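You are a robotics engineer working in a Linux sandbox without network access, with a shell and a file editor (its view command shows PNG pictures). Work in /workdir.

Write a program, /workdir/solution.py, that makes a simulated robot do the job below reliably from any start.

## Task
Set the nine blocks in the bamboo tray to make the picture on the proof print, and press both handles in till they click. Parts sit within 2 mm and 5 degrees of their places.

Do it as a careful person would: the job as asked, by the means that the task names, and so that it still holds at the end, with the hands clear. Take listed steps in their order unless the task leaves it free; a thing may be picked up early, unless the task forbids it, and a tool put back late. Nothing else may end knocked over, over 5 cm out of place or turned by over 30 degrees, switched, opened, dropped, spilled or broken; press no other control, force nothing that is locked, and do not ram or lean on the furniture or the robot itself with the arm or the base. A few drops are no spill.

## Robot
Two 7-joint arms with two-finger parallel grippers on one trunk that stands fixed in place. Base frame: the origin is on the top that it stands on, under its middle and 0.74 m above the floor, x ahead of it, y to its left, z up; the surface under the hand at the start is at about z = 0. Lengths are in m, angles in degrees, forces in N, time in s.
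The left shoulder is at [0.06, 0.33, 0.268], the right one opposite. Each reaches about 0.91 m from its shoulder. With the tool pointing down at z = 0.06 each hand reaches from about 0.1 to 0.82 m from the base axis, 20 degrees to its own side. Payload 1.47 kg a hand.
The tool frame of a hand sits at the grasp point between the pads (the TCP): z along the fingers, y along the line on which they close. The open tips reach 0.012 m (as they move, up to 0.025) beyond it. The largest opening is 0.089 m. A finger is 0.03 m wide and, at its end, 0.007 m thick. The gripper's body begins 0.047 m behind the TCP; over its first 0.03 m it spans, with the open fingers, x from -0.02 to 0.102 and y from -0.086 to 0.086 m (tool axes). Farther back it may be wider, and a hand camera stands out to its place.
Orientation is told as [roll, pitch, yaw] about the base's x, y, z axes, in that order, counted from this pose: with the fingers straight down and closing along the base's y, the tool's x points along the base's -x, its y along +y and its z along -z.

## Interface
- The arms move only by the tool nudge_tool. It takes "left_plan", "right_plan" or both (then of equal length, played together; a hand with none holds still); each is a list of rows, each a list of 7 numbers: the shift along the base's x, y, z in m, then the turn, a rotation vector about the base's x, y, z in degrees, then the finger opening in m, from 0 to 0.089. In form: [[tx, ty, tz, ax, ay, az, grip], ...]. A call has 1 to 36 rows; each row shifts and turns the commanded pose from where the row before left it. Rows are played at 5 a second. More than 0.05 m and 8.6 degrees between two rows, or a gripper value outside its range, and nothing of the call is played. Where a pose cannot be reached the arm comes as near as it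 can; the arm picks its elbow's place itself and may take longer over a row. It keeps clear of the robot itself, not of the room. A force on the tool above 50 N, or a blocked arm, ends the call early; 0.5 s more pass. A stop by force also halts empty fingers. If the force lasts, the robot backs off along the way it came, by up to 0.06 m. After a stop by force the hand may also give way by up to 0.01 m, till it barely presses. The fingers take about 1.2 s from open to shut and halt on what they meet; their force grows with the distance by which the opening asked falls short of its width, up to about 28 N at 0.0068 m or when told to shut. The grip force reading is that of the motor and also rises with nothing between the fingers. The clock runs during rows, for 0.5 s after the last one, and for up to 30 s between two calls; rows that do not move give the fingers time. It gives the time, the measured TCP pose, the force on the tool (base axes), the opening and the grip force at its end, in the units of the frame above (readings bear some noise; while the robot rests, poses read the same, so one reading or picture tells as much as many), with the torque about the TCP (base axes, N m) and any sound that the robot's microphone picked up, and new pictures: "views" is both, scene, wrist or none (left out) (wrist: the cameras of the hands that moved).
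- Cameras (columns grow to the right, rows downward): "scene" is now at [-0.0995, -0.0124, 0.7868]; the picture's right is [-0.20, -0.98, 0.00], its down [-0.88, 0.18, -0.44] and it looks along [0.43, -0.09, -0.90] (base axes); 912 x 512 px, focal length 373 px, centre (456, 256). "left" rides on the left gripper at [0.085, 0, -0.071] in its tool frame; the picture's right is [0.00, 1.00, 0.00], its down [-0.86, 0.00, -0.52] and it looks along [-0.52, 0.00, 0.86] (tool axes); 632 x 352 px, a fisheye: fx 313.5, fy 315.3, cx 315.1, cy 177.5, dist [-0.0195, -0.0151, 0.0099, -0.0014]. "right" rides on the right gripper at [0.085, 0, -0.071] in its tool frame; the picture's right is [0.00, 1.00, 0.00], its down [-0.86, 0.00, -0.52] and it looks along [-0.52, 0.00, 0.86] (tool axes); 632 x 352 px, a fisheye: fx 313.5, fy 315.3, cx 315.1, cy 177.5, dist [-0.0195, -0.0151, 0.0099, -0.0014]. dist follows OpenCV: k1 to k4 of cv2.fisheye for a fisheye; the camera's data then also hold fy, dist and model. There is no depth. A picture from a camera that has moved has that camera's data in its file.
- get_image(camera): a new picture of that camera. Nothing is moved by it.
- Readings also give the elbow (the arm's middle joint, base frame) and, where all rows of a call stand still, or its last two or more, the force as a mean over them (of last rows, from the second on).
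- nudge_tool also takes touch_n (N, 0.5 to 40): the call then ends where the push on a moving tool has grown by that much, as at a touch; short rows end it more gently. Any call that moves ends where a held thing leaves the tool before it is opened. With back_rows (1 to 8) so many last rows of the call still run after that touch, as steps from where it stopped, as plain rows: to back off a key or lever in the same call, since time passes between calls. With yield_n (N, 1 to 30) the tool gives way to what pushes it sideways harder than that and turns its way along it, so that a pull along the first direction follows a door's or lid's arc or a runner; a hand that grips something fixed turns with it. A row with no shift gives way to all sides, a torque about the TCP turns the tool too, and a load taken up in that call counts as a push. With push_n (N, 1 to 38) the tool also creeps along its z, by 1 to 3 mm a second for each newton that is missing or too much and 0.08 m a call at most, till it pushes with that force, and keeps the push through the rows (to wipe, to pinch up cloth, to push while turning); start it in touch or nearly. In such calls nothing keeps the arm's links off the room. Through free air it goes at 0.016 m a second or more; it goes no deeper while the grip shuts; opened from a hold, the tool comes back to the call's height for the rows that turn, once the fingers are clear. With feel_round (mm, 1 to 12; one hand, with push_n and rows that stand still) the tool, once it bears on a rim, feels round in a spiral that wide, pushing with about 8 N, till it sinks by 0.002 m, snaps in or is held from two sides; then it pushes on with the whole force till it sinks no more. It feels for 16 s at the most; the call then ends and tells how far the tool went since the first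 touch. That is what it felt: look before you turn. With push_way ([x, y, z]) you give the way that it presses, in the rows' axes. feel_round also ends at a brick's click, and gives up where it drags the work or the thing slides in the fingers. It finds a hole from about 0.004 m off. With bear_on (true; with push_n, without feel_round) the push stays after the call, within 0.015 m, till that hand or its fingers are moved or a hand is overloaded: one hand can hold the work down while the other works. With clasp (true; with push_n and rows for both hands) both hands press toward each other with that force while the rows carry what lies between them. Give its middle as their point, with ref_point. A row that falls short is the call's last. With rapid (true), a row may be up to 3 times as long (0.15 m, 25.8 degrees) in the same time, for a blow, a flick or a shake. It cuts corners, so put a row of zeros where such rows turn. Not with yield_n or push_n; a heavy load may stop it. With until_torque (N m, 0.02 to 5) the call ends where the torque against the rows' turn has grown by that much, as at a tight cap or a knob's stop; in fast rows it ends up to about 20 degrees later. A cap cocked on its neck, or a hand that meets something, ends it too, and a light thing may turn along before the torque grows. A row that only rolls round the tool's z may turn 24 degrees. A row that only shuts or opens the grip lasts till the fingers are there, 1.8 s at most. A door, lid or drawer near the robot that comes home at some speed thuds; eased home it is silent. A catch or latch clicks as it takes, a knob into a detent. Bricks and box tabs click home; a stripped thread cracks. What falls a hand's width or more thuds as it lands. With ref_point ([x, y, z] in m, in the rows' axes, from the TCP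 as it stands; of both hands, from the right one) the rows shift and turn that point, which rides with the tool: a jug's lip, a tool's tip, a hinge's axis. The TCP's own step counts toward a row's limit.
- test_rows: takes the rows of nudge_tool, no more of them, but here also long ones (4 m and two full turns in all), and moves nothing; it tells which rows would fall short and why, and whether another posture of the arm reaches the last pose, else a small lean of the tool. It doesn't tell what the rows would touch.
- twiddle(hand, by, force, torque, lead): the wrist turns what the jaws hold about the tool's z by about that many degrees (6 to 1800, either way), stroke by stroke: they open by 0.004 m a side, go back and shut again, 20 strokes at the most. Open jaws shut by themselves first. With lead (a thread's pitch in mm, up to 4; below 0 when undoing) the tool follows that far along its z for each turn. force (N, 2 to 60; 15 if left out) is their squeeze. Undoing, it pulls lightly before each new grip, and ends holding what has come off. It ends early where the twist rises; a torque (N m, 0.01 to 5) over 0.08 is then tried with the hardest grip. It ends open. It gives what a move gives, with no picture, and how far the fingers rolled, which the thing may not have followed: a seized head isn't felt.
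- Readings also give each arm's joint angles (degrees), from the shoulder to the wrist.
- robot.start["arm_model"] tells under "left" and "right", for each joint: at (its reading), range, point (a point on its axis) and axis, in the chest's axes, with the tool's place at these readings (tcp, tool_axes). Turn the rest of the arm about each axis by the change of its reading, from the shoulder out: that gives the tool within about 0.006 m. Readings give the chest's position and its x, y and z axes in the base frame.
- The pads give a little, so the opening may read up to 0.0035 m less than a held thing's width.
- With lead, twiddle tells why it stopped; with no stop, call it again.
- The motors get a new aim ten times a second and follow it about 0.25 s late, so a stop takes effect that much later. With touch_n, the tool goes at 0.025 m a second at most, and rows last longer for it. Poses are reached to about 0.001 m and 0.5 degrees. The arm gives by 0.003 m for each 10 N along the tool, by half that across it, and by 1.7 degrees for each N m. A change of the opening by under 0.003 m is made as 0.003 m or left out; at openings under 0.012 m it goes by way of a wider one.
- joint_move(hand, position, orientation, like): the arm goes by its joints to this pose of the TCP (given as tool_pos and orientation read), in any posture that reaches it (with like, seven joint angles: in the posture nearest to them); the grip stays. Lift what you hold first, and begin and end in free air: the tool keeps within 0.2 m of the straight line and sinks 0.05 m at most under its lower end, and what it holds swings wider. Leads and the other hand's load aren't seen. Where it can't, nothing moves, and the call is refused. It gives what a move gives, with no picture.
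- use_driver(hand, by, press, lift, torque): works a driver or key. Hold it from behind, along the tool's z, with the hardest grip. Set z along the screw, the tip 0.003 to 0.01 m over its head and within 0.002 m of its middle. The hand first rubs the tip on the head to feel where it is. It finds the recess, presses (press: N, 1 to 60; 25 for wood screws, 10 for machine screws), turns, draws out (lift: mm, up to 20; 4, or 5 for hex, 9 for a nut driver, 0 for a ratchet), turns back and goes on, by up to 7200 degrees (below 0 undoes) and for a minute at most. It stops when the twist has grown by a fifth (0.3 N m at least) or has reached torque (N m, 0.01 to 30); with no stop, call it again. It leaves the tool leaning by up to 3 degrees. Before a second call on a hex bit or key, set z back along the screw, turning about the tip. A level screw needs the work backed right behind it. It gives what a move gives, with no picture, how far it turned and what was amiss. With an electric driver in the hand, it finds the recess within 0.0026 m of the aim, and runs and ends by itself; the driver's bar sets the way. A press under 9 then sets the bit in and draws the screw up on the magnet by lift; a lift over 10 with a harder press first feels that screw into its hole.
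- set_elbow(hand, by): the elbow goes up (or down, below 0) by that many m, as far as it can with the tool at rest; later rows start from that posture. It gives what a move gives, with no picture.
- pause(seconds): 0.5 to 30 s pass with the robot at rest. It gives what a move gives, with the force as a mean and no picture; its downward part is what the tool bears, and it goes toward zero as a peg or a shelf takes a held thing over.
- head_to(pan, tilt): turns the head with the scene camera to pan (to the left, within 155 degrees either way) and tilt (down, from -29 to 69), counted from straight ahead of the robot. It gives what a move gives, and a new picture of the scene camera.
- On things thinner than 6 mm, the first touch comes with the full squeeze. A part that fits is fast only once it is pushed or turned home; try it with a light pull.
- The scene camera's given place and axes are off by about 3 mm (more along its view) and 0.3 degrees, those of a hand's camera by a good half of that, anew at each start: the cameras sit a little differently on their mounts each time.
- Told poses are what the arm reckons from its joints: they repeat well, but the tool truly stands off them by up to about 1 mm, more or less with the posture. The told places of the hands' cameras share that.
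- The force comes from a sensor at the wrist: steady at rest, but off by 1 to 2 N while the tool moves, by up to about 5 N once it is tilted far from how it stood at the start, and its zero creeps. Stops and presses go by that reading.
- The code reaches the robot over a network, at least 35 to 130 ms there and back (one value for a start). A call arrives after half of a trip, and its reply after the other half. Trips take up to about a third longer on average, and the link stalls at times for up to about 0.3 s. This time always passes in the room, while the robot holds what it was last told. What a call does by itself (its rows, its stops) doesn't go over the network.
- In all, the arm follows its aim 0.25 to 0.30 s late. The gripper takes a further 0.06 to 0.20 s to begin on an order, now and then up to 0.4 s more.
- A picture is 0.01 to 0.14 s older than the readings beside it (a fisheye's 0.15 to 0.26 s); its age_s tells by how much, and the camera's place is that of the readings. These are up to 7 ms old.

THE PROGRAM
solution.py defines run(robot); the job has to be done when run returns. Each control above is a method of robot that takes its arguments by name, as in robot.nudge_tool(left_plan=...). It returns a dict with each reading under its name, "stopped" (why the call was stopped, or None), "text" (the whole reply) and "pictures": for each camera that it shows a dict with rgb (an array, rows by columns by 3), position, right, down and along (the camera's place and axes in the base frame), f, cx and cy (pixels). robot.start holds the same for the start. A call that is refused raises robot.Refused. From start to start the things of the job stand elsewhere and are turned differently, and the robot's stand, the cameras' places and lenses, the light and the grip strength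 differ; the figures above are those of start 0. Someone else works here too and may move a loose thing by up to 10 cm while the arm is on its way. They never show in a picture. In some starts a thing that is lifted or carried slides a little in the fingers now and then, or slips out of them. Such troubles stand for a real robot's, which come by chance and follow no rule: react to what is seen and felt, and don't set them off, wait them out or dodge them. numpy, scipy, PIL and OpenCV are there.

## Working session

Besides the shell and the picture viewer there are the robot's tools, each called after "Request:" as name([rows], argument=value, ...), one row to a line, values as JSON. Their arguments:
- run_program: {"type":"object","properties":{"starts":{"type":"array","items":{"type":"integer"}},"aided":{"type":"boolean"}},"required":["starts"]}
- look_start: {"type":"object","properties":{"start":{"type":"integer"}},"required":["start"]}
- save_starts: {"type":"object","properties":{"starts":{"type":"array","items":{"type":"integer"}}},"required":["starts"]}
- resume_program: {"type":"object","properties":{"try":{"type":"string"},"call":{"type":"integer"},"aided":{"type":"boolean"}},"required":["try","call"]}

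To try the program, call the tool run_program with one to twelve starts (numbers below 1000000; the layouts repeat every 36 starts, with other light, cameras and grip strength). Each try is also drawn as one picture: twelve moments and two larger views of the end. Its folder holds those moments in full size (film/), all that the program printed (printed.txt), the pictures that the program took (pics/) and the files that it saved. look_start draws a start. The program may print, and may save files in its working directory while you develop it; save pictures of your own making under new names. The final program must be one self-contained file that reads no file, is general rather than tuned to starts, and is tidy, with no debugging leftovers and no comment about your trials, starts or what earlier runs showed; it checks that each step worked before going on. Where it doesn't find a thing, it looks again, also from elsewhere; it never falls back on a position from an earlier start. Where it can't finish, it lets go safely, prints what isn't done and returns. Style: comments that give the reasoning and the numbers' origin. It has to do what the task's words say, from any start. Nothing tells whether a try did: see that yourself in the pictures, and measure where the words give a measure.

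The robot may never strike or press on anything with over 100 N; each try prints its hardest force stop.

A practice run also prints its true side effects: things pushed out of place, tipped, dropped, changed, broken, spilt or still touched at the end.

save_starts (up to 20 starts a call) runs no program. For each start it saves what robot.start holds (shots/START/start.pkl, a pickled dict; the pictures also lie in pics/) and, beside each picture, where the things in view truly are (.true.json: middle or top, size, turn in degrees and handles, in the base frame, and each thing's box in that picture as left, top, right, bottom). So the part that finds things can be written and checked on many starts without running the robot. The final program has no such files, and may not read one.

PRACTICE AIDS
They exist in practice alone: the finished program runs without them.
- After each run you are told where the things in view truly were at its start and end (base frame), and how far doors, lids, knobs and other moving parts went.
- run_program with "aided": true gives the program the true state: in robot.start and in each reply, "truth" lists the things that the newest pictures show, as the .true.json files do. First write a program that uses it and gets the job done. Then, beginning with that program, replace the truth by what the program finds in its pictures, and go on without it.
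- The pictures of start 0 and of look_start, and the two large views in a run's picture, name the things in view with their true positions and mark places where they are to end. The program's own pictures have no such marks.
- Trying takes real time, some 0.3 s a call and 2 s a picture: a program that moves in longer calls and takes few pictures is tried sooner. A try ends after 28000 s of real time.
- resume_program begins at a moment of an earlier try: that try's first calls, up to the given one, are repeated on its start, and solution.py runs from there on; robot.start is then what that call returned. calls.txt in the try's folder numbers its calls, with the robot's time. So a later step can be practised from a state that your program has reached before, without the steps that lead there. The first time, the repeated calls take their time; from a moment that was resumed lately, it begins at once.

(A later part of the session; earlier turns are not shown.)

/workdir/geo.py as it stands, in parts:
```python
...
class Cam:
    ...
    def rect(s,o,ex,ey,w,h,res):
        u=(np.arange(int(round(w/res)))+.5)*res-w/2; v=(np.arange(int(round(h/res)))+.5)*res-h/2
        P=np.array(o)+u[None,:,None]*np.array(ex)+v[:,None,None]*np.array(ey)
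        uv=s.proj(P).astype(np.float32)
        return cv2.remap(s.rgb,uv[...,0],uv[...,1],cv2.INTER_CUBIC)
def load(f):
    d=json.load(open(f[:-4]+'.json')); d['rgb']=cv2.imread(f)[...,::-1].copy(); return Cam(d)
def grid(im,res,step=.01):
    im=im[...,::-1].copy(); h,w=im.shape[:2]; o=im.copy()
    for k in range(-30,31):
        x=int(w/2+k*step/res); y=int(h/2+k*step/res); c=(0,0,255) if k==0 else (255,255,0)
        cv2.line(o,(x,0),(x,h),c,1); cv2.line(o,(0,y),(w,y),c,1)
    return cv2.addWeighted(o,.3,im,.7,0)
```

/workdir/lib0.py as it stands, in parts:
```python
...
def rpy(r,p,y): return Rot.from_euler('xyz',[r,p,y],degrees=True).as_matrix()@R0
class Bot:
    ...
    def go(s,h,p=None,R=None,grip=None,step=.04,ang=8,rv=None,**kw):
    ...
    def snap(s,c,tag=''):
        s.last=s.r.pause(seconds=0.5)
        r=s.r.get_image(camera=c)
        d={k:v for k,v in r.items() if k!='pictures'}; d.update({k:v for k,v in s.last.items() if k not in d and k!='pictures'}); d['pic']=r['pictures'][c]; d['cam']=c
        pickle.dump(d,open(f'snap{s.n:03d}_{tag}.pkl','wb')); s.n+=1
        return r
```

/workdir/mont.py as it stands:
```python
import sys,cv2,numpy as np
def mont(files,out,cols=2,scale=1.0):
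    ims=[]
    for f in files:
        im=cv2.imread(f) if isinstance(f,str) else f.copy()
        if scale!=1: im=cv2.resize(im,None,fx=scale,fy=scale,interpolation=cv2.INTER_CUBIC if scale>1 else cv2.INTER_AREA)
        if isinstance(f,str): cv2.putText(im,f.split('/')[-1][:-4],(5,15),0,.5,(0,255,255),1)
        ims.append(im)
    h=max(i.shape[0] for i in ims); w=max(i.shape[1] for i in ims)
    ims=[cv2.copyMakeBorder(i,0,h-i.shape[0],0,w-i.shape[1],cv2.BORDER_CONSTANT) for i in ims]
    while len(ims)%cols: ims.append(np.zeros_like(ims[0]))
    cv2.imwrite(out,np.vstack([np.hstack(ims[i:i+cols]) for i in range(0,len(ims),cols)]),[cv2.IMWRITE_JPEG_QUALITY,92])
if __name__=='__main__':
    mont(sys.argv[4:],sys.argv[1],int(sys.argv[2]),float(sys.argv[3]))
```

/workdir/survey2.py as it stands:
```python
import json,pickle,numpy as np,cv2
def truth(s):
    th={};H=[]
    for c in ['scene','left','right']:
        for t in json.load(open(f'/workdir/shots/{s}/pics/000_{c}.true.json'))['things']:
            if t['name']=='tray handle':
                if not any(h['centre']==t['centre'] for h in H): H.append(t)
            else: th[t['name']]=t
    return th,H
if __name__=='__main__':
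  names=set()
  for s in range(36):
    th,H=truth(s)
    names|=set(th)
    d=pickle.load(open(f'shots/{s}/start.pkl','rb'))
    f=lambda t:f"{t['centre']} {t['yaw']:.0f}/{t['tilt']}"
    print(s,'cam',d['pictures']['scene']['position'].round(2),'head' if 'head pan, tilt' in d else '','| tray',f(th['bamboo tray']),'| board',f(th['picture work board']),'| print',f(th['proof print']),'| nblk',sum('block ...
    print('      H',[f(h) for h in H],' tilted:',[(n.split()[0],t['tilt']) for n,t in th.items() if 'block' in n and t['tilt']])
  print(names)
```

View /workdir/tmp/a.jpg

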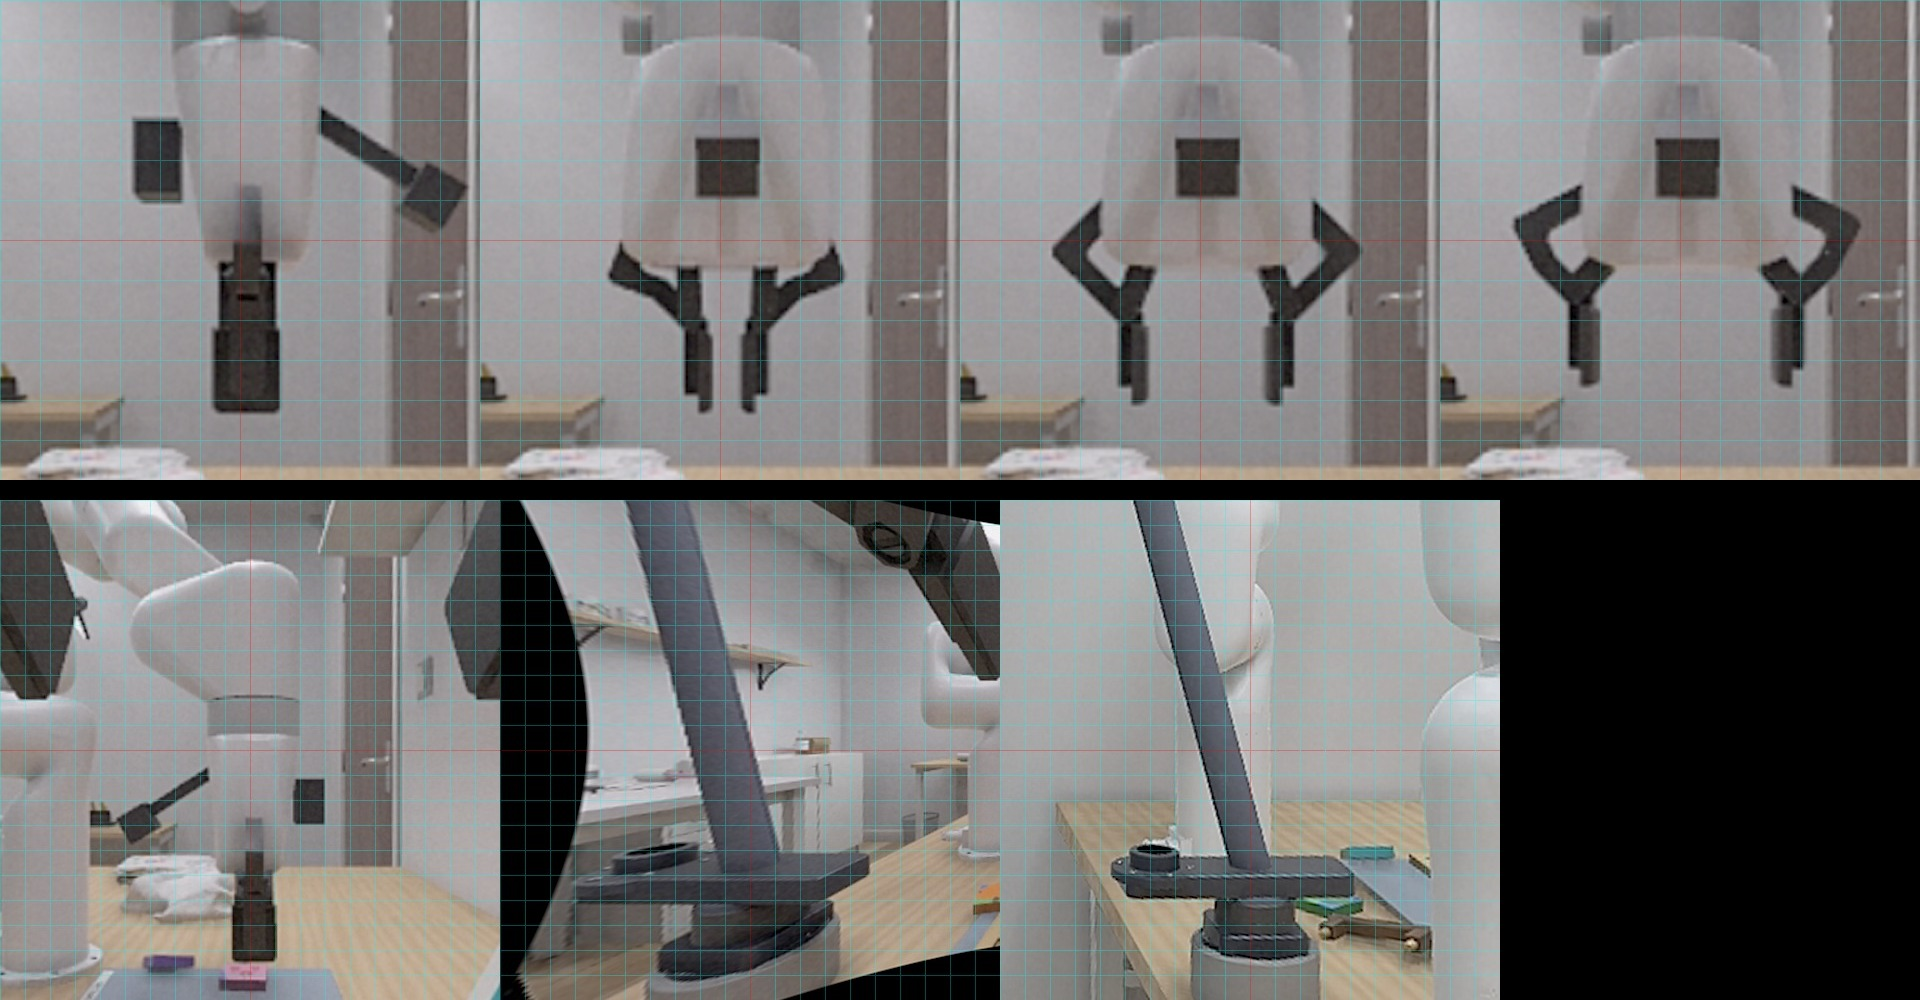

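View /workdir/tmp/b.jpg

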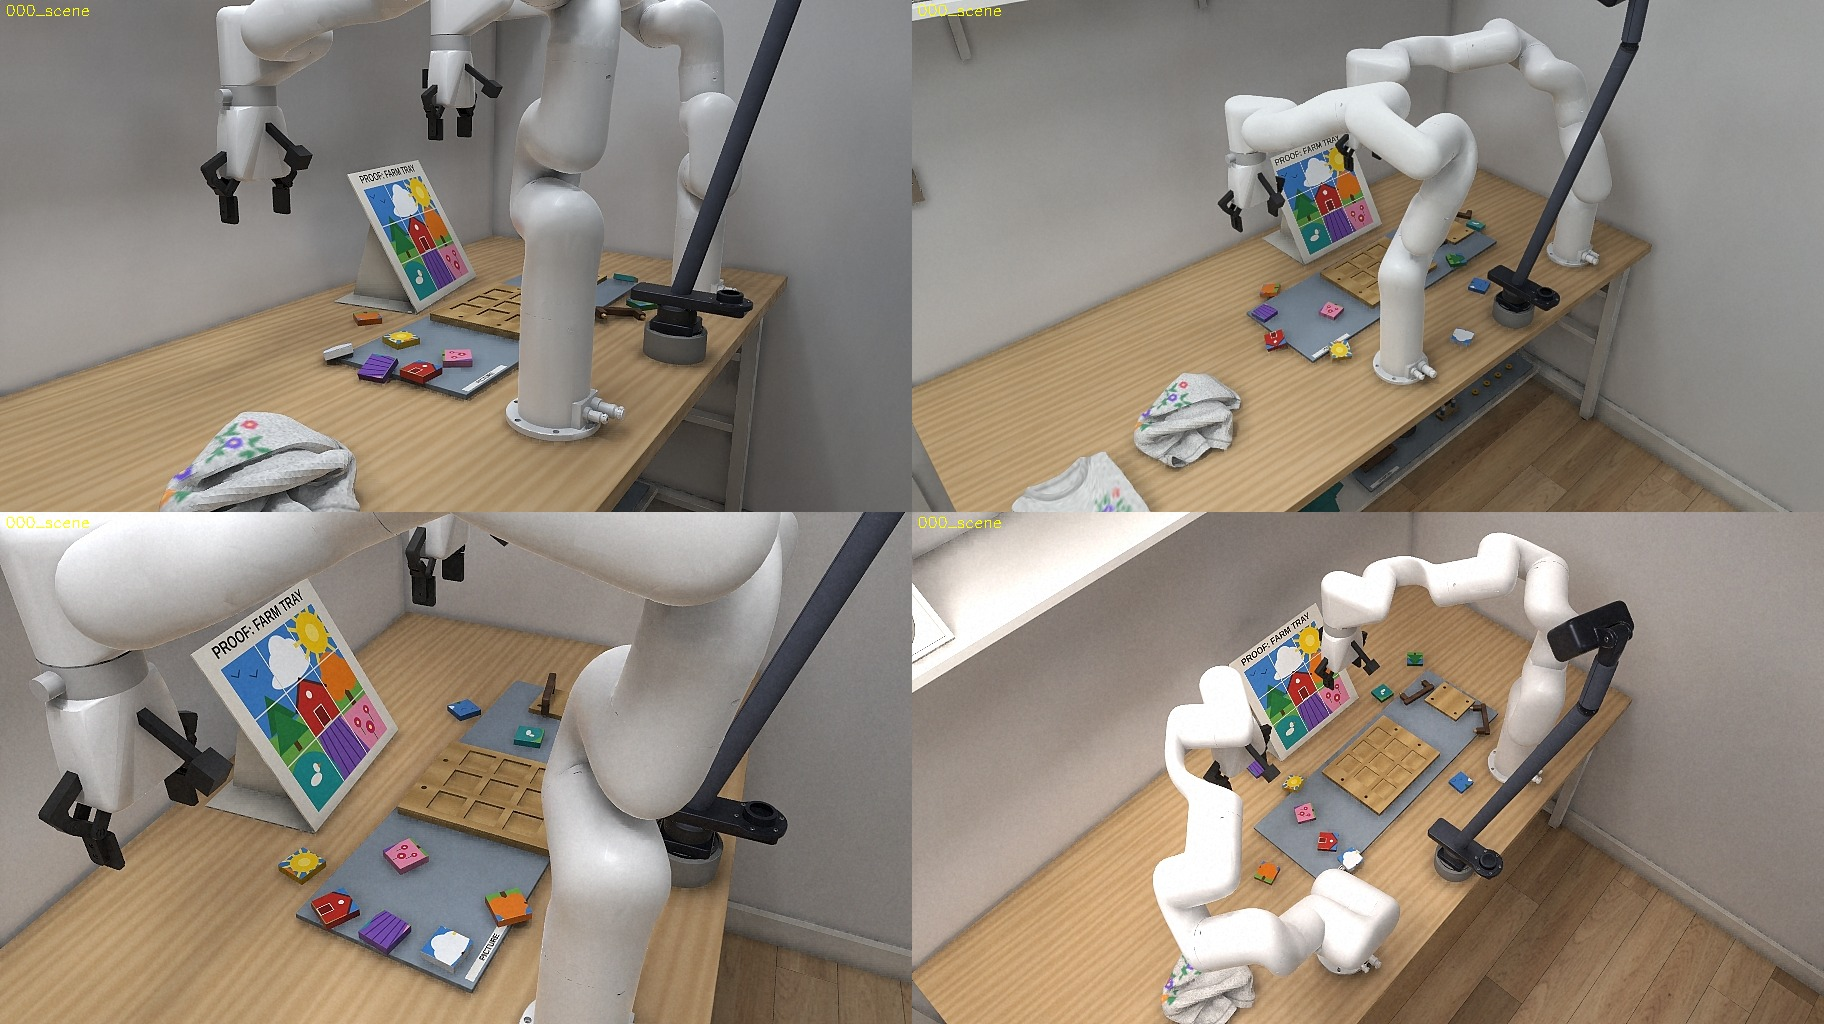

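```bash
cd /workdir; python3 - <<'E'
from geo import *
from mont import mont
from survey2 import truth
ims=[]
for s in (0,1,3,5,13,14,17,21,20,24,30,32):
    c=load(f'shots/{s}/pics/000_scene.png')
    res=.004
    im=grid(c.rect([.3,-.3,.0],[0,-1,0],[-1,0,0],1.6,1.4,res),res,.1)
    th,H=truth(s)
    cv2.putText(im,f"{s} {th['picture work board']['centre'][:2]}",(5,20),0,.6,(0,0,255),2); ims.append(im)
mont(ims,'tmp/a.jpg',4)
E
```

```text
(no output)
```

View /workdir/tmp/a.jpg

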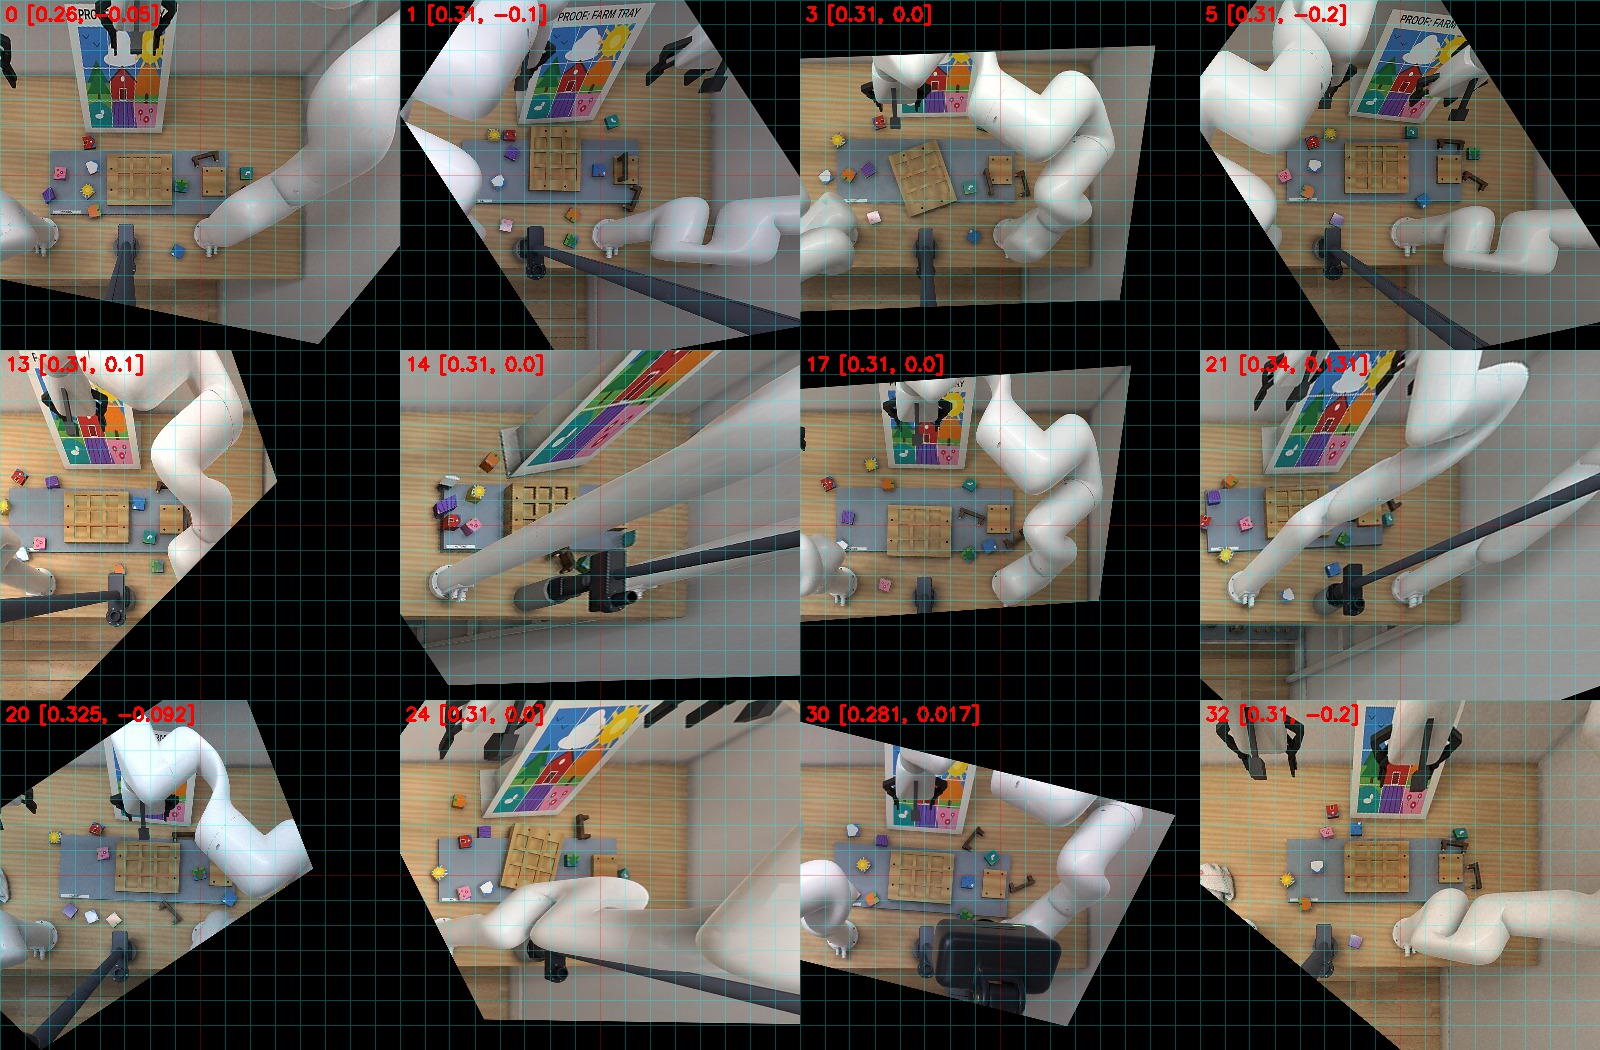

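```bash
cd /workdir; cat > exp3.py <<'E'
def jm(b,h,p,o,like=None):
    t=b.last['time']
    try:
        kw={} if like is None else {'like':like}
        b.last=b.r.joint_move(hand=h,position=[float(v) for v in p],orientation=[float(v) for v in o],**kw)
        print('JM',h,p,o,'->',b.last[h+'_tool_pos'],b.last[h+'_orientation'],b.last[h+'_joint angles'],'dt',round(b.last['time']-t,1),b.last['stopped'])
    except b.r.Refused as e: print('JM refused',h,p,o,e)
def T(b,name):
    r=b.r.get_image(camera='scene')
    return [t for t in r['truth'] if name in t['name']]
def tail(r): return r['text'].split('chest axes')[-1].split('\n',1)[-1] if '\n' in r['text'].split('chest axes')[-1] else ''
def run(robot):
    b=Bot(robot); h='right'
    jm(b,'left',[.3,.40,.30],[0,0,90])
    jm(b,h,[.3,-.3,.25],[0,0,-90])
    # blue block at .310,-.285 ; tray .353,-.112 yaw 178
    blk=T(b,'blue')[0]; print(blk); y=(blk['yaw']+180)%90-180
    c=np.array(blk['centre'])
    jm(b,h,c+[0,0,.1],[0,0,y]); b.go(h,grip=.058)
    b.go(h,c+[0,0,.06],rpy(0,0,y)); b.snap(h,'pregrasp')
    b.go(h,c+[0,0,.0225],rpy(0,0,y),step=.01); b.snap(h,'at')
    r=b.go(h,grip=0); print(r[h+'_gripper_force']); b.snap(h,'held')
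    b.go(h,c+[0,0,.1]); b.snap(h,'held')
    tc=np.array([.353,-.112,.027]); R=rpy(0,0,-92)
    b.go(h,tc+[0,0,.06],R); b.snap(h,'hover')
    for off in ([0,0],[.001,0],[-.001,0],[0,.001],[0,-.001],[.003,0],[0,.003]):
        p=tc+[*off,0]
        b.go(h,p+[0,0,.033],R); 
        r=b.go(h,p+[0,0,.02],R,step=.001,touch_n=3); print('OFF',off,r[h+'_torque'],tail(r)); b.snap(h,'touch')
        if off[0]+off[1]>.002:
            t=b.last['time']; b.last=r=robot.nudge_tool(right_plan=[[0,0,0,0,0,0,0]]*3,push_n=8,feel_round=4); print('FEEL',r[h+'_tool_pos'],r[h+'_ft_force'],r['time']-t,tail(r)); b.snap(h,'felt'); print(T(b,'bamboo'),T(b,'blue'))
    b.go(h,grip=.052); b.go(h,tc+[0,0,.07]); b.snap(h,'placed'); print(T(b,'bamboo'),T(b,'blue'))
    # standing handle .31,-.362,.035, bar along x
    b.go(h,tc+[0,0,.15],grip=.035)
    jm(b,h,[.31,-.362,.14],[0,0,-180]); b.snap(h,'handle')
    b.go(h,[.31,-.362,.066],rpy(0,0,-180),step=.01); r=b.go(h,grip=0); print(r[h+'_gripper_force']); b.snap(h,'hheld')
    r=b.go(h,[.31,-.362,.14],step=.005); b.snap(h,'hheld')
    t=T(b,'bamboo')[0]; a=np.radians(t['yaw']); p=np.array(t['centre'])+.108*np.array([np.cos(a),np.sin(a),0]); p[2]=0
    R=rpy(0,0,t['yaw']-270)
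    b.go(h,p+[0,0,.14],R); b.snap(h,'hhover')
    for off in ([.003,0],[0,.003],[.0015,0],[0,.0015],[0,0]):
        q=p+[*off,0]
        b.go(h,q+[0,0,.085],R); b.snap(h,'hhover')
        r=b.go(h,q+[0,0,.068],R,step=.001,touch_n=4); print('OFF',off,r[h+'_torque'],tail(r))
    for f in (6,10,15,20,25,30,35,38):
        b.last=r=robot.nudge_tool(right_plan=[[0,0,0,0,0,0,0]]*8,push_n=f); print('PUSH',f,r[h+'_tool_pos'],r[h+'_ft_force'],r[h+'_torque'],r[h+'_grip_width'],tail(r))
        if 'click' in r['text']: print(r); break
    b.snap(h,'pushed'); print(T(b,'handle'))
    b.go(h,grip=.035); b.go(h,p+[0,0,.14]); b.snap(h,'done'); print(T(b,'handle'))
    jm(b,h,[.3,-.3,.25],[0,0,-90])
    jm(b,h,[.6,-.36,.12],[0,0,-90])
    jm(b,h,[.58,.14,.12],[0,0,-90])
    b.snap('scene')
E
cat lib0.py exp3.py > solution.py
```

```text
(no output)
```

Request:
run_program(starts=[1], aided=true)

```text
start 1: the program ran to its end; ended at 168 s after 120 calls; force stops 0; side effects: none; picture: runs/006_start1/film.png
truly, at the start (base frame, m): bamboo tray middle [0.353, -0.112, 0.018], turned 178.0 degrees; blue picture block middle [0.31, -0.285, 0.017], turned -93.0 degrees; white picture block middle [0.266, 0.108, 0.017], turned 121.0 degrees; yellow picture block middle [0.454, 0.125, 0.012], turned 179.0 degrees; green picture block middle [0.036, -0.183, 0.006], turned 156.0 degrees; red picture block middle [0.451, 0.063, 0.013], turned -5.0 degrees; orange picture block middle [0.138, -0.189, 0.006], turned -125.0 degrees; teal picture block middle [0.509, -0.348, 0.006], turned -161.0 degrees; purple picture block middle [0.378, 0.053, 0.017], turned 152.0 degrees; pink picture block middle [0.097, 0.076, 0.006], turned -12.0 degrees; tray handle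 middle [0.31, -0.362, 0.035], turned -90.0 degrees; tray handle middle [0.202, -0.413, 0.018], turned 140.0 degrees; proof print middle [0.605, -0.118, 0.133], turned -87.0 degrees; picture work board middle [0.31, -0.1, 0.011], turned -90.0 degrees
truly, at the end (base frame, m): bamboo tray middle [0.345, -0.112, 0.018], turned 177.0 degrees; blue picture block middle [0.346, -0.112, 0.028], turned -93.0 degrees; white picture block middle [0.266, 0.108, 0.017], turned 121.0 degrees; yellow picture block middle [0.455, 0.125, 0.012], turned 180.0 degrees; green picture block middle [0.036, -0.183, 0.006], turned 156.0 degrees; red picture block middle [0.452, 0.063, 0.012], turned -4.0 degrees; orange picture block middle [0.138, -0.189, 0.006], turned -125.0 degrees; teal picture block middle [0.509, -0.348, 0.006], turned -161.0 degrees; purple picture block middle [0.378, 0.053, 0.017], turned 152.0 degrees; pink picture block middle [0.097, 0.076, 0.006], turned -12.0 degrees; tray handle middle [0.238, -0.106, 0.043], turned -3.0 degrees; tray handle middle [0.202, -0.413, 0.018], turned 140.0 degrees; proof print middle [0.623, 0.319, 0.133], turned -92.0 degrees; white printed t-shirt middle [0.236, 0.566, 0.024], its own corners (two of the hem, then the upper outer ends) [[0.229, 0.595, 0.001], [0.217, 0.573, 0.001], [0.259, 0.516, 0.001], [0.155, 0.582, 0.007]], the middle of its top edge [0.297, 0.566, 0.01], 23% lying open; picture work board middle [0.31, -0.1, 0.011], turned -90.0 degrees
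 0.068 ] got [0.2369, -0.1064, 0.0779] [-0.2, -0.2, -93.0] w 0.014 F [-0.1, 0.0, 0.1] q [44.9, -19.9, 7.6, 164.7, 4.6, 35.4, -38.7] t 136.4 stopped in row 10 (right hand): the force on the tool changed by as much as was asked; the commanded pose now lies on the row's line, as far along as the tool got
OFF [0, 0] [-0.07, 0.02, 0.02] stopped in row 10 (right hand): the force on the tool changed by as much as was asked; the commanded pose now lies on the row's line, as far along as the tool got
PUSH 6 [0.2376, -0.106, 0.0725] [-1.7, -2.3, 6.6] [-0.14, 0.05, 0.07] 0.014 
PUSH 10 [0.2379, -0.1059, 0.0725] [-2.4, -3.1, 9.4] [-0.17, 0.11, 0.06] 0.014 
PUSH 15 [0.2375, -0.1065, 0.0715] [-4.1, -5.4, 15.2] [-0.09, 0.12, 0.06] 0.014 heard: snap
PUSH 20 [0.2377, -0.1063, 0.0715] [-5.9, -7.4, 20.8] [-0.14, 0.14, 0.04] 0.014 
PUSH 25 [0.2378, -0.1061, 0.0712] [-4.6, -7.4, 22.4] [-0.22, 0.16, 0.05] 0.014 
PUSH 30 [0.2378, -0.1045, 0.0664] [-8.5, -6.4, 27.2] [-0.12, 0.21, 0.01] 0.014 
PUSH 35 [0.2382, -0.1025, 0.054] [-9.6, -1.2, 28.1] [-0.05, 0.14, -0.03] 0.0137 
PUSH 38 [0.2382, -0.1021, 0.0527] [-10.8, -3.4, 35.5] [-0.21, 0.34, -0.08] 0.0137 
[{'name': 'tray handle', 'centre': [0.238, -0.106, 0.041], 'size': [0.014, 0.104, 0.044], 'yaw': -3.0, 'tilt': 1, 'foot_top_z': [0.019, 0.063]}, {'name': 'tray handle', 'centre': [0.202, -0.413, 0.018], 'size': [0.014, 0.104, 0.044], 'yaw': 153.0, 'tilt': 90, 'foot_top_z': [0.011, 0.025]}]
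right want [ 0.2382 -0.102   0.0527] got [0.2382, -0.1021, 0.0527] [-0.2, 0.2, -92.9] w 0.0353 F [0.2, 0.2, 0.2] q [44.7, -13.4, 8.1, 165.2, 4.7, 28.1, -38.6] t 157.4 None
right want [ 0.2371 -0.1063  0.14  ] got [0.2356, -0.1104, 0.1257] [0.2, -0.2, -93.0] w 0.0353 F [0.0, 0.4, 0.0] q [44.8, -29.6, 7.2, 162.3, 4.5, 47.3, -39.1] t 158.7 None
[{'name': 'tray handle', 'centre': [0.238, -0.106, 0.043], 'size': [0.014, 0.104, 0.044], 'yaw': -3.0, 'tilt': 1, 'foot_top_z': [0.02, 0.065]}, {'name': 'tray handle', 'centre': [0.202, -0.413, 0.018], 'size': [0.014, 0.104, 0.044], 'yaw': 140.0, 'tilt': 90, 'foot_top_z': [0.011, 0.025]}]
JM right [0.3, -0.3, 0.25] [0, 0, -90] -> [0.3, -0.2999, 0.2499] [0.0, 0.1, -89.9] [29.3, -51.1, -16.6, 151.8, -13.1, 78.4, -68.8] dt 1.6 None
JM right [0.6, -0.36, 0.12] [0, 0, -90] -> [0.6002, -0.3594, 0.1197] [-0.3, 0.0, -89.8] [-3.9, 20.5, 0.8, 108.8, -0.3, 51.0, -93.1] dt 2.3 None
JM right [0.58, 0.14, 0.12] [0, 0, -90] -> [0.5802, 0.1386, 0.12] [-0.2, 0.0, -89.8] [38.7, 57.1, 7.3, 48.5, -6.1, 74.8, -45.9] dt 2.8 None
```

```bash
cd /workdir/runs/006_start1; sed -e 's/ q \[[^]]*\]//' -e 's/stopped in row \([0-9]*\) (right hand): the force on the tool changed.*/TOUCH \1/' -e "s/'size': [^]]*], //g" printed.txt | head -70 | cut -c1-330; ls pics | grep right.png | tr '\n' ' '
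```

```text
JM left [0.3, 0.4, 0.3] [0, 0, 90] -> [0.2998, 0.4, 0.2998] [0.0, 0.0, 90.1] [-11.1, -46.3, -3.5, 142.8, -2.6, 83.5, -103.2] dt 2.0 None
JM right [0.3, -0.3, 0.25] [0, 0, -90] -> [0.3, -0.2998, 0.2498] [-0.1, 0.1, -90.1] [15.6, -48.9, -6.4, 152.0, -4.9, 76.8, -77.4] dt 2.0 None
{'name': 'blue picture block', 'centre': [0.31, -0.285, 0.017], 'yaw': -93.0, 'tilt': 0, 'foot_top_z': [0.011, 0.023]}
JM right [ 0.31  -0.285  0.117] [0, 0, -93.0] -> [0.31, -0.2846, 0.1169] [-0.1, -0.2, -93.0] [32.5, -38.1, -24.9, 167.1, -20.0, 50.2, -61.5] dt 1.5 None
right want [ 0.31   -0.2846  0.1169] got [0.31, -0.2847, 0.1169] [0.0, -0.2, -93.0] w 0.058 F [0.0, 0.1, 0.2] t 7.0 None
right want [ 0.31  -0.285  0.077] got [0.3101, -0.2857, 0.0774] [-0.2, 0.2, -93.0] w 0.058 F [-0.4, -0.1, 0.2] t 7.8 None
right want [ 0.31   -0.285   0.0395] got [0.3105, -0.2852, 0.0398] [0.1, -0.2, -93.0] w 0.058 F [0.1, -0.1, 0.3] t 10.5 None
right want [ 0.3105 -0.2852  0.0396] got [0.3106, -0.2852, 0.0398] [0.1, -0.2, -93.0] w 0.0461 F [-0.1, 0.2, 0.4] t 13.7 None
27.9
right want [ 0.31  -0.285  0.117] got [0.3093, -0.2848, 0.1167] [0.0, 0.1, -93.0] w 0.0461 F [0.2, 0.3, -0.1] t 15.9 None
right want [ 0.353 -0.112  0.087] got [0.3533, -0.1134, 0.0878] [-0.1, -0.3, -92.1] w 0.0461 F [0.1, 0.0, -0.3] t 19.6 None
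right want [ 0.353 -0.112  0.06 ] got [0.3533, -0.111, 0.0595] [0.0, 0.4, -92.0] w 0.0461 F [0.1, 0.1, 0.1] t 22.5 None
right want [ 0.353 -0.112  0.047] got [0.353, -0.1114, 0.0545] [0.1, 0.1, -92.1] w 0.0461 F [-0.1, -0.1, 0.2] t 24.5 TOUCH 7
OFF [0, 0] [-0.01, 0.03, 0.0] TOUCH 7
right want [ 0.354 -0.112  0.06 ] got [0.3544, -0.1118, 0.0602] [0.2, 0.2, -92.1] w 0.0461 F [0.1, -0.1, -0.2] t 26.6 None
right want [ 0.354 -0.112  0.047] got [0.3538, -0.1122, 0.0539] [0.1, 0.1, -92.1] w 0.0461 F [0.2, 0.1, -0.1] t 28.9 TOUCH 9
OFF [0.001, 0] [-0.03, 0.04, 0.0] TOUCH 9
right want [ 0.352 -0.112  0.06 ] got [0.3517, -0.1122, 0.0599] [-0.1, 0.0, -91.8] w 0.0461 F [0.2, 0.1, -0.2] t 31.0 None
right want [ 0.352 -0.112  0.047] got [0.3526, -0.112, 0.0544] [-0.1, 0.0, -91.8] w 0.0461 F [0.5, 0.3, 0.6] t 33.3 TOUCH 9
OFF [-0.001, 0] [-0.05, 0.01, 0.01] TOUCH 9
right want [ 0.353 -0.111  0.06 ] got [0.3529, -0.1106, 0.0601] [0.0, -0.1, -91.7] w 0.0461 F [-0.1, 0.1, -0.2] t 35.4 None
right want [ 0.353 -0.111  0.047] got [0.3525, -0.1112, 0.0548] [-0.1, 0.0, -91.7] w 0.0461 F [0.2, -0.5, 0.0] t 37.7 TOUCH 9
OFF [0, 0.001] [0.0, 0.03, 0.01] TOUCH 9
right want [ 0.353 -0.113  0.06 ] got [0.3531, -0.1117, 0.0602] [-0.1, 0.0, -92.2] w 0.0461 F [0.0, 0.1, -0.2] t 39.8 None
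right want [ 0.353 -0.113  0.047] got [0.353, -0.1129, 0.0512] [0.2, 0.2, -91.7] w 0.0461 F [-0.3, 0.1, 0.7] t 43.0 TOUCH 13
OFF [0, -0.001] [-0.03, 0.02, 0.0] TOUCH 13
right want [ 0.356 -0.112  0.06 ] got [0.3565, -0.112, 0.0601] [-0.2, -0.1, -92.2] w 0.0461 F [0.0, 0.1, 0.0] t 45.1 None
right want [ 0.356 -0.112  0.047] got [0.356, -0.1121, 0.0548] [-0.2, -0.1, -92.2] w 0.0461 F [-0.4, -0.1, 0.7] t 47.4 TOUCH 9
OFF [0.003, 0] [-0.02, 0.0, 0.0] TOUCH 9
FEEL [0.3521, -0.112, 0.0531] [0.5, 0.0, 7.6] 17.400000000000006 
[{'name': 'bamboo tray', 'centre': [0.348, -0.113, 0.018], 'yaw': 177.0, 'tilt': 1, 'foot_top_z': [0.009, 0.027]}] [{'name': 'blue picture block', 'centre': [0.352, -0.112, 0.032], 'yaw': -91.0, 'tilt': 0, 'foot_top_z': [0.025, 0.038]}]
right want [ 0.353 -0.109  0.06 ] got [0.3507, -0.1102, 0.0562] [-0.5, 0.1, -92.1] w 0.0461 F [-0.1, 0.1, 0.0] t 68.2 None
right want [ 0.353 -0.109  0.047] got [0.3524, -0.1106, 0.0537] [-0.5, 0.1, -92.1] w 0.0461 F [0.0, 0.3, 0.4] t 70.1 TOUCH 6
OFF [0, 0.003] [-0.03, 0.01, 0.01] TOUCH 6
FEEL [0.3456, -0.1129, 0.0501] [-4.8, 2.3, 6.0] 17.299999999999997 
[{'name': 'bamboo tray', 'centre': [0.345, -0.112, 0.018], 'yaw': 177.0, 'tilt': 1, 'foot_top_z': [0.009, 0.027]}] [{'name': 'blue picture block', 'centre': [0.345, -0.113, 0.029], 'yaw': -93.0, 'tilt': 1, 'foot_top_z': [0.023, 0.036]}]
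right want [ 0.3457 -0.1129  0.0501] got [0.3456, -0.113, 0.0501] [-0.9, 0.0, -92.6] w 0.052 F [-0.2, 0.0, 0.1] t 92.0 None
right want [ 0.353 -0.112  0.097] got [0.3539, -0.1147, 0.0952] [-0.9, 0.0, -92.6] w 0.052 F [-0.1, 0.1, 0.0] t 93.0 None
[{'name': 'bamboo tray', 'centre': [0.345, -0.112, 0.018], 'yaw': 177.0, 'tilt': 1, 'foot_top_z': [0.009, 0.027]}] [{'name': 'blue picture block', 'centre': [0.345, -0.113, 0.028], 'yaw': -93.0, 'tilt': 1, 'foot_top_z': [0.022, 0.034]}]
right want [ 0.353 -0.112  0.177] got [0.3533, -0.1116, 0.1771] [-0.9, 0.0, -92.6] w 0.0347 F [-0.2, 0.1, -0.2] t 95.8 None
JM right [0.31, -0.362, 0.14] [0, 0, -180] -> [0.3103, -0.3627, 0.14] [-0.2, 0.1, 179.7] [-0.8, -39.7, -7.2, 165.8, -5.5, 53.7, -2.9] dt 1.7 None
right want [ 0.31  -0.362  0.066] got [0.31, -0.3627, 0.0654] [-0.1, 0.0, -180.0] w 0.0347 F [-0.3, 0.3, 0.4] t 101.0 None
right want [ 0.31   -0.3627  0.0654] got [0.3099, -0.3626, 0.0654] [-0.1, 0.0, -179.9] w 0.014 F [-0.3, 0.4, 0.3] t 102.4 None
27.8
right want [ 0.31  -0.362  0.14 ] got [0.3106, -0.3624, 0.1412] [0.0, 0.0, -180.0] w 0.014 F [0.0, 0.3, -0.2] t 107.3 None
right want [ 0.2371 -0.1063  0.14  ] got [0.2372, -0.1069, 0.1396] [-0.2, 0.0, -93.0] w 0.014 F [-0.1, 0.1, -0.2] t 112.3 None
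right want [ 0.2401 -0.1063  0.085 ] got [0.2391, -0.1056, 0.0849] [-0.2, 0.0, -92.9] w 0.014 F [0.0, 0.2, 0.0] t 115.3 None
right want [ 0.2401 -0.1063  0.068 ] got [0.2396, -0.1055, 0.0795] [0.4, -0.2, -92.9] w 0.014 F [-0.3, -0.2, 0.9] t 118.9 TOUCH 9
OFF [0.003, 0] [-0.01, -0.02, 0.0] TOUCH 9
right want [ 0.2371 -0.1033  0.085 ] got [0.2372, -0.1035, 0.0843] [-0.3, -0.1, -92.9] w 0.014 F [0.1, 0.1, -0.1] t 119.7 None
right want [ 0.2371 -0.1033  0.068 ] got [0.2376, -0.1031, 0.0795] [-0.1, 0.0, -93.2] w 0.014 F [0.1, 0.2, 0.3] t 123.0 TOUCH 7
OFF [0, 0.003] [-0.09, 0.04, 0.0] TOUCH 7
right want [ 0.2386 -0.1063  0.085 ] got [0.2385, -0.1065, 0.0849] [-0.1, 0.0, -93.2] w 0.014 F [0.0, 0.3, 0.0] t 123.9 None
right want [ 0.2386 -0.1063  0.068 ] got [0.2374, -0.1065, 0.0781] [-0.1, 0.0, -93.2] w 0.014 F [-0.4, 0.3, 0.5] t 127.6 TOUCH 9
OFF [0.0015, 0] [-0.05, 0.02, 0.02] TOUCH 9
right want [ 0.2371 -0.1048  0.085 ] got [0.2375, -0.1055, 0.0853] [0.3, 0.3, -92.6] w 0.014 F [0.0, 0.3, -0.1] t 128.4 None
right want [ 0.2371 -0.1048  0.068 ] got [0.238, -0.105, 0.0795] [0.2, 0.1, -92.7] w 0.014 F [0.0, 0.1, 0.8] t 131.7 TOUCH 7
OFF [0, 0.0015] [-0.03, 0.03, 0.0] TOUCH 7
right want [ 0.2371 -0.1063  0.085 ] got [0.2369, -0.1058, 0.0853] [-0.2, -0.1, -93.0] w 0.014 F [0.1, 0.1, -0.1] t 132.6 None
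right want [ 0.2371 -0.1063  0.068 ] got [0.2369, -0.1064, 0.0779] [-0.2, -0.2, -93.0] w 0.014 F [-0.1, 0.0, 0.1] t 136.4 TOUCH 10
OFF [0, 0] [-0.07, 0.02, 0.02] TOUCH 10
PUSH 6 [0.2376, -0.106, 0.0725] [-1.7, -2.3, 6.6] [-0.14, 0.05, 0.07] 0.014 
PUSH 10 [0.2379, -0.1059, 0.0725] [-2.4, -3.1, 9.4] [-0.17, 0.11, 0.06] 0.014 
PUSH 15 [0.2375, -0.1065, 0.0715] [-4.1, -5.4, 15.2] [-0.09, 0.12, 0.06] 0.014 heard: snap
PUSH 20 [0.2377, -0.1063, 0.0715] [-5.9, -7.4, 20.8] [-0.14, 0.14, 0.04] 0.014 
PUSH 25 [0.2378, -0.1061, 0.0712] [-4.6, -7.4, 22.4] [-0.22, 0.16, 0.05] 0.014 
PUSH 30 [0.2378, -0.1045, 0.0664] [-8.5, -6.4, 27.2] [-0.12, 0.21, 0.01] 0.014 
PUSH 35 [0.2382, -0.1025, 0.054] [-9.6, -1.2, 28.1] [-0.05, 0.14, -0.03] 0.0137 
PUSH 38 [0.2382, -0.1021, 0.0527] [-10.8, -3.4, 35.5] [-0.21, 0.34, -0.08] 0.0137 
[{'name': 'tray handle', 'centre': [0.238, -0.106, 0.041], 'yaw': -3.0, 'tilt': 1, 'foot_top_z': [0.019, 0.063]}, {'name': 'tray handle', 'centre': [0.202, -0.413, 0.018], 'yaw': 153.0, 'tilt': 90, 'foot_top_z': [0.011, 0.025]}]
000_right.png 008_right.png 012_right.png 015_right.png 019_right.png 022_right.png 027_right.png 032_right.png 037_right.png 041_right.png 046_right.png 051_right.png 055_right.png 061_right.png 065_right.png 071_right.png 077_right.png 082_right.png 086_right.png 090_right.png 094_right.png 098_right.png 103_right.png 108_right.png 112_right.png 126_right.png 131_right.png 
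```

```bash
cd /workdir; P=runs/006_start1/pics; python3 mont.py tmp/a.jpg 3 1 $P/{008,012,022,027,046,071,077,086,090,112,126,131}_right.png
```

```text
(no output)
```

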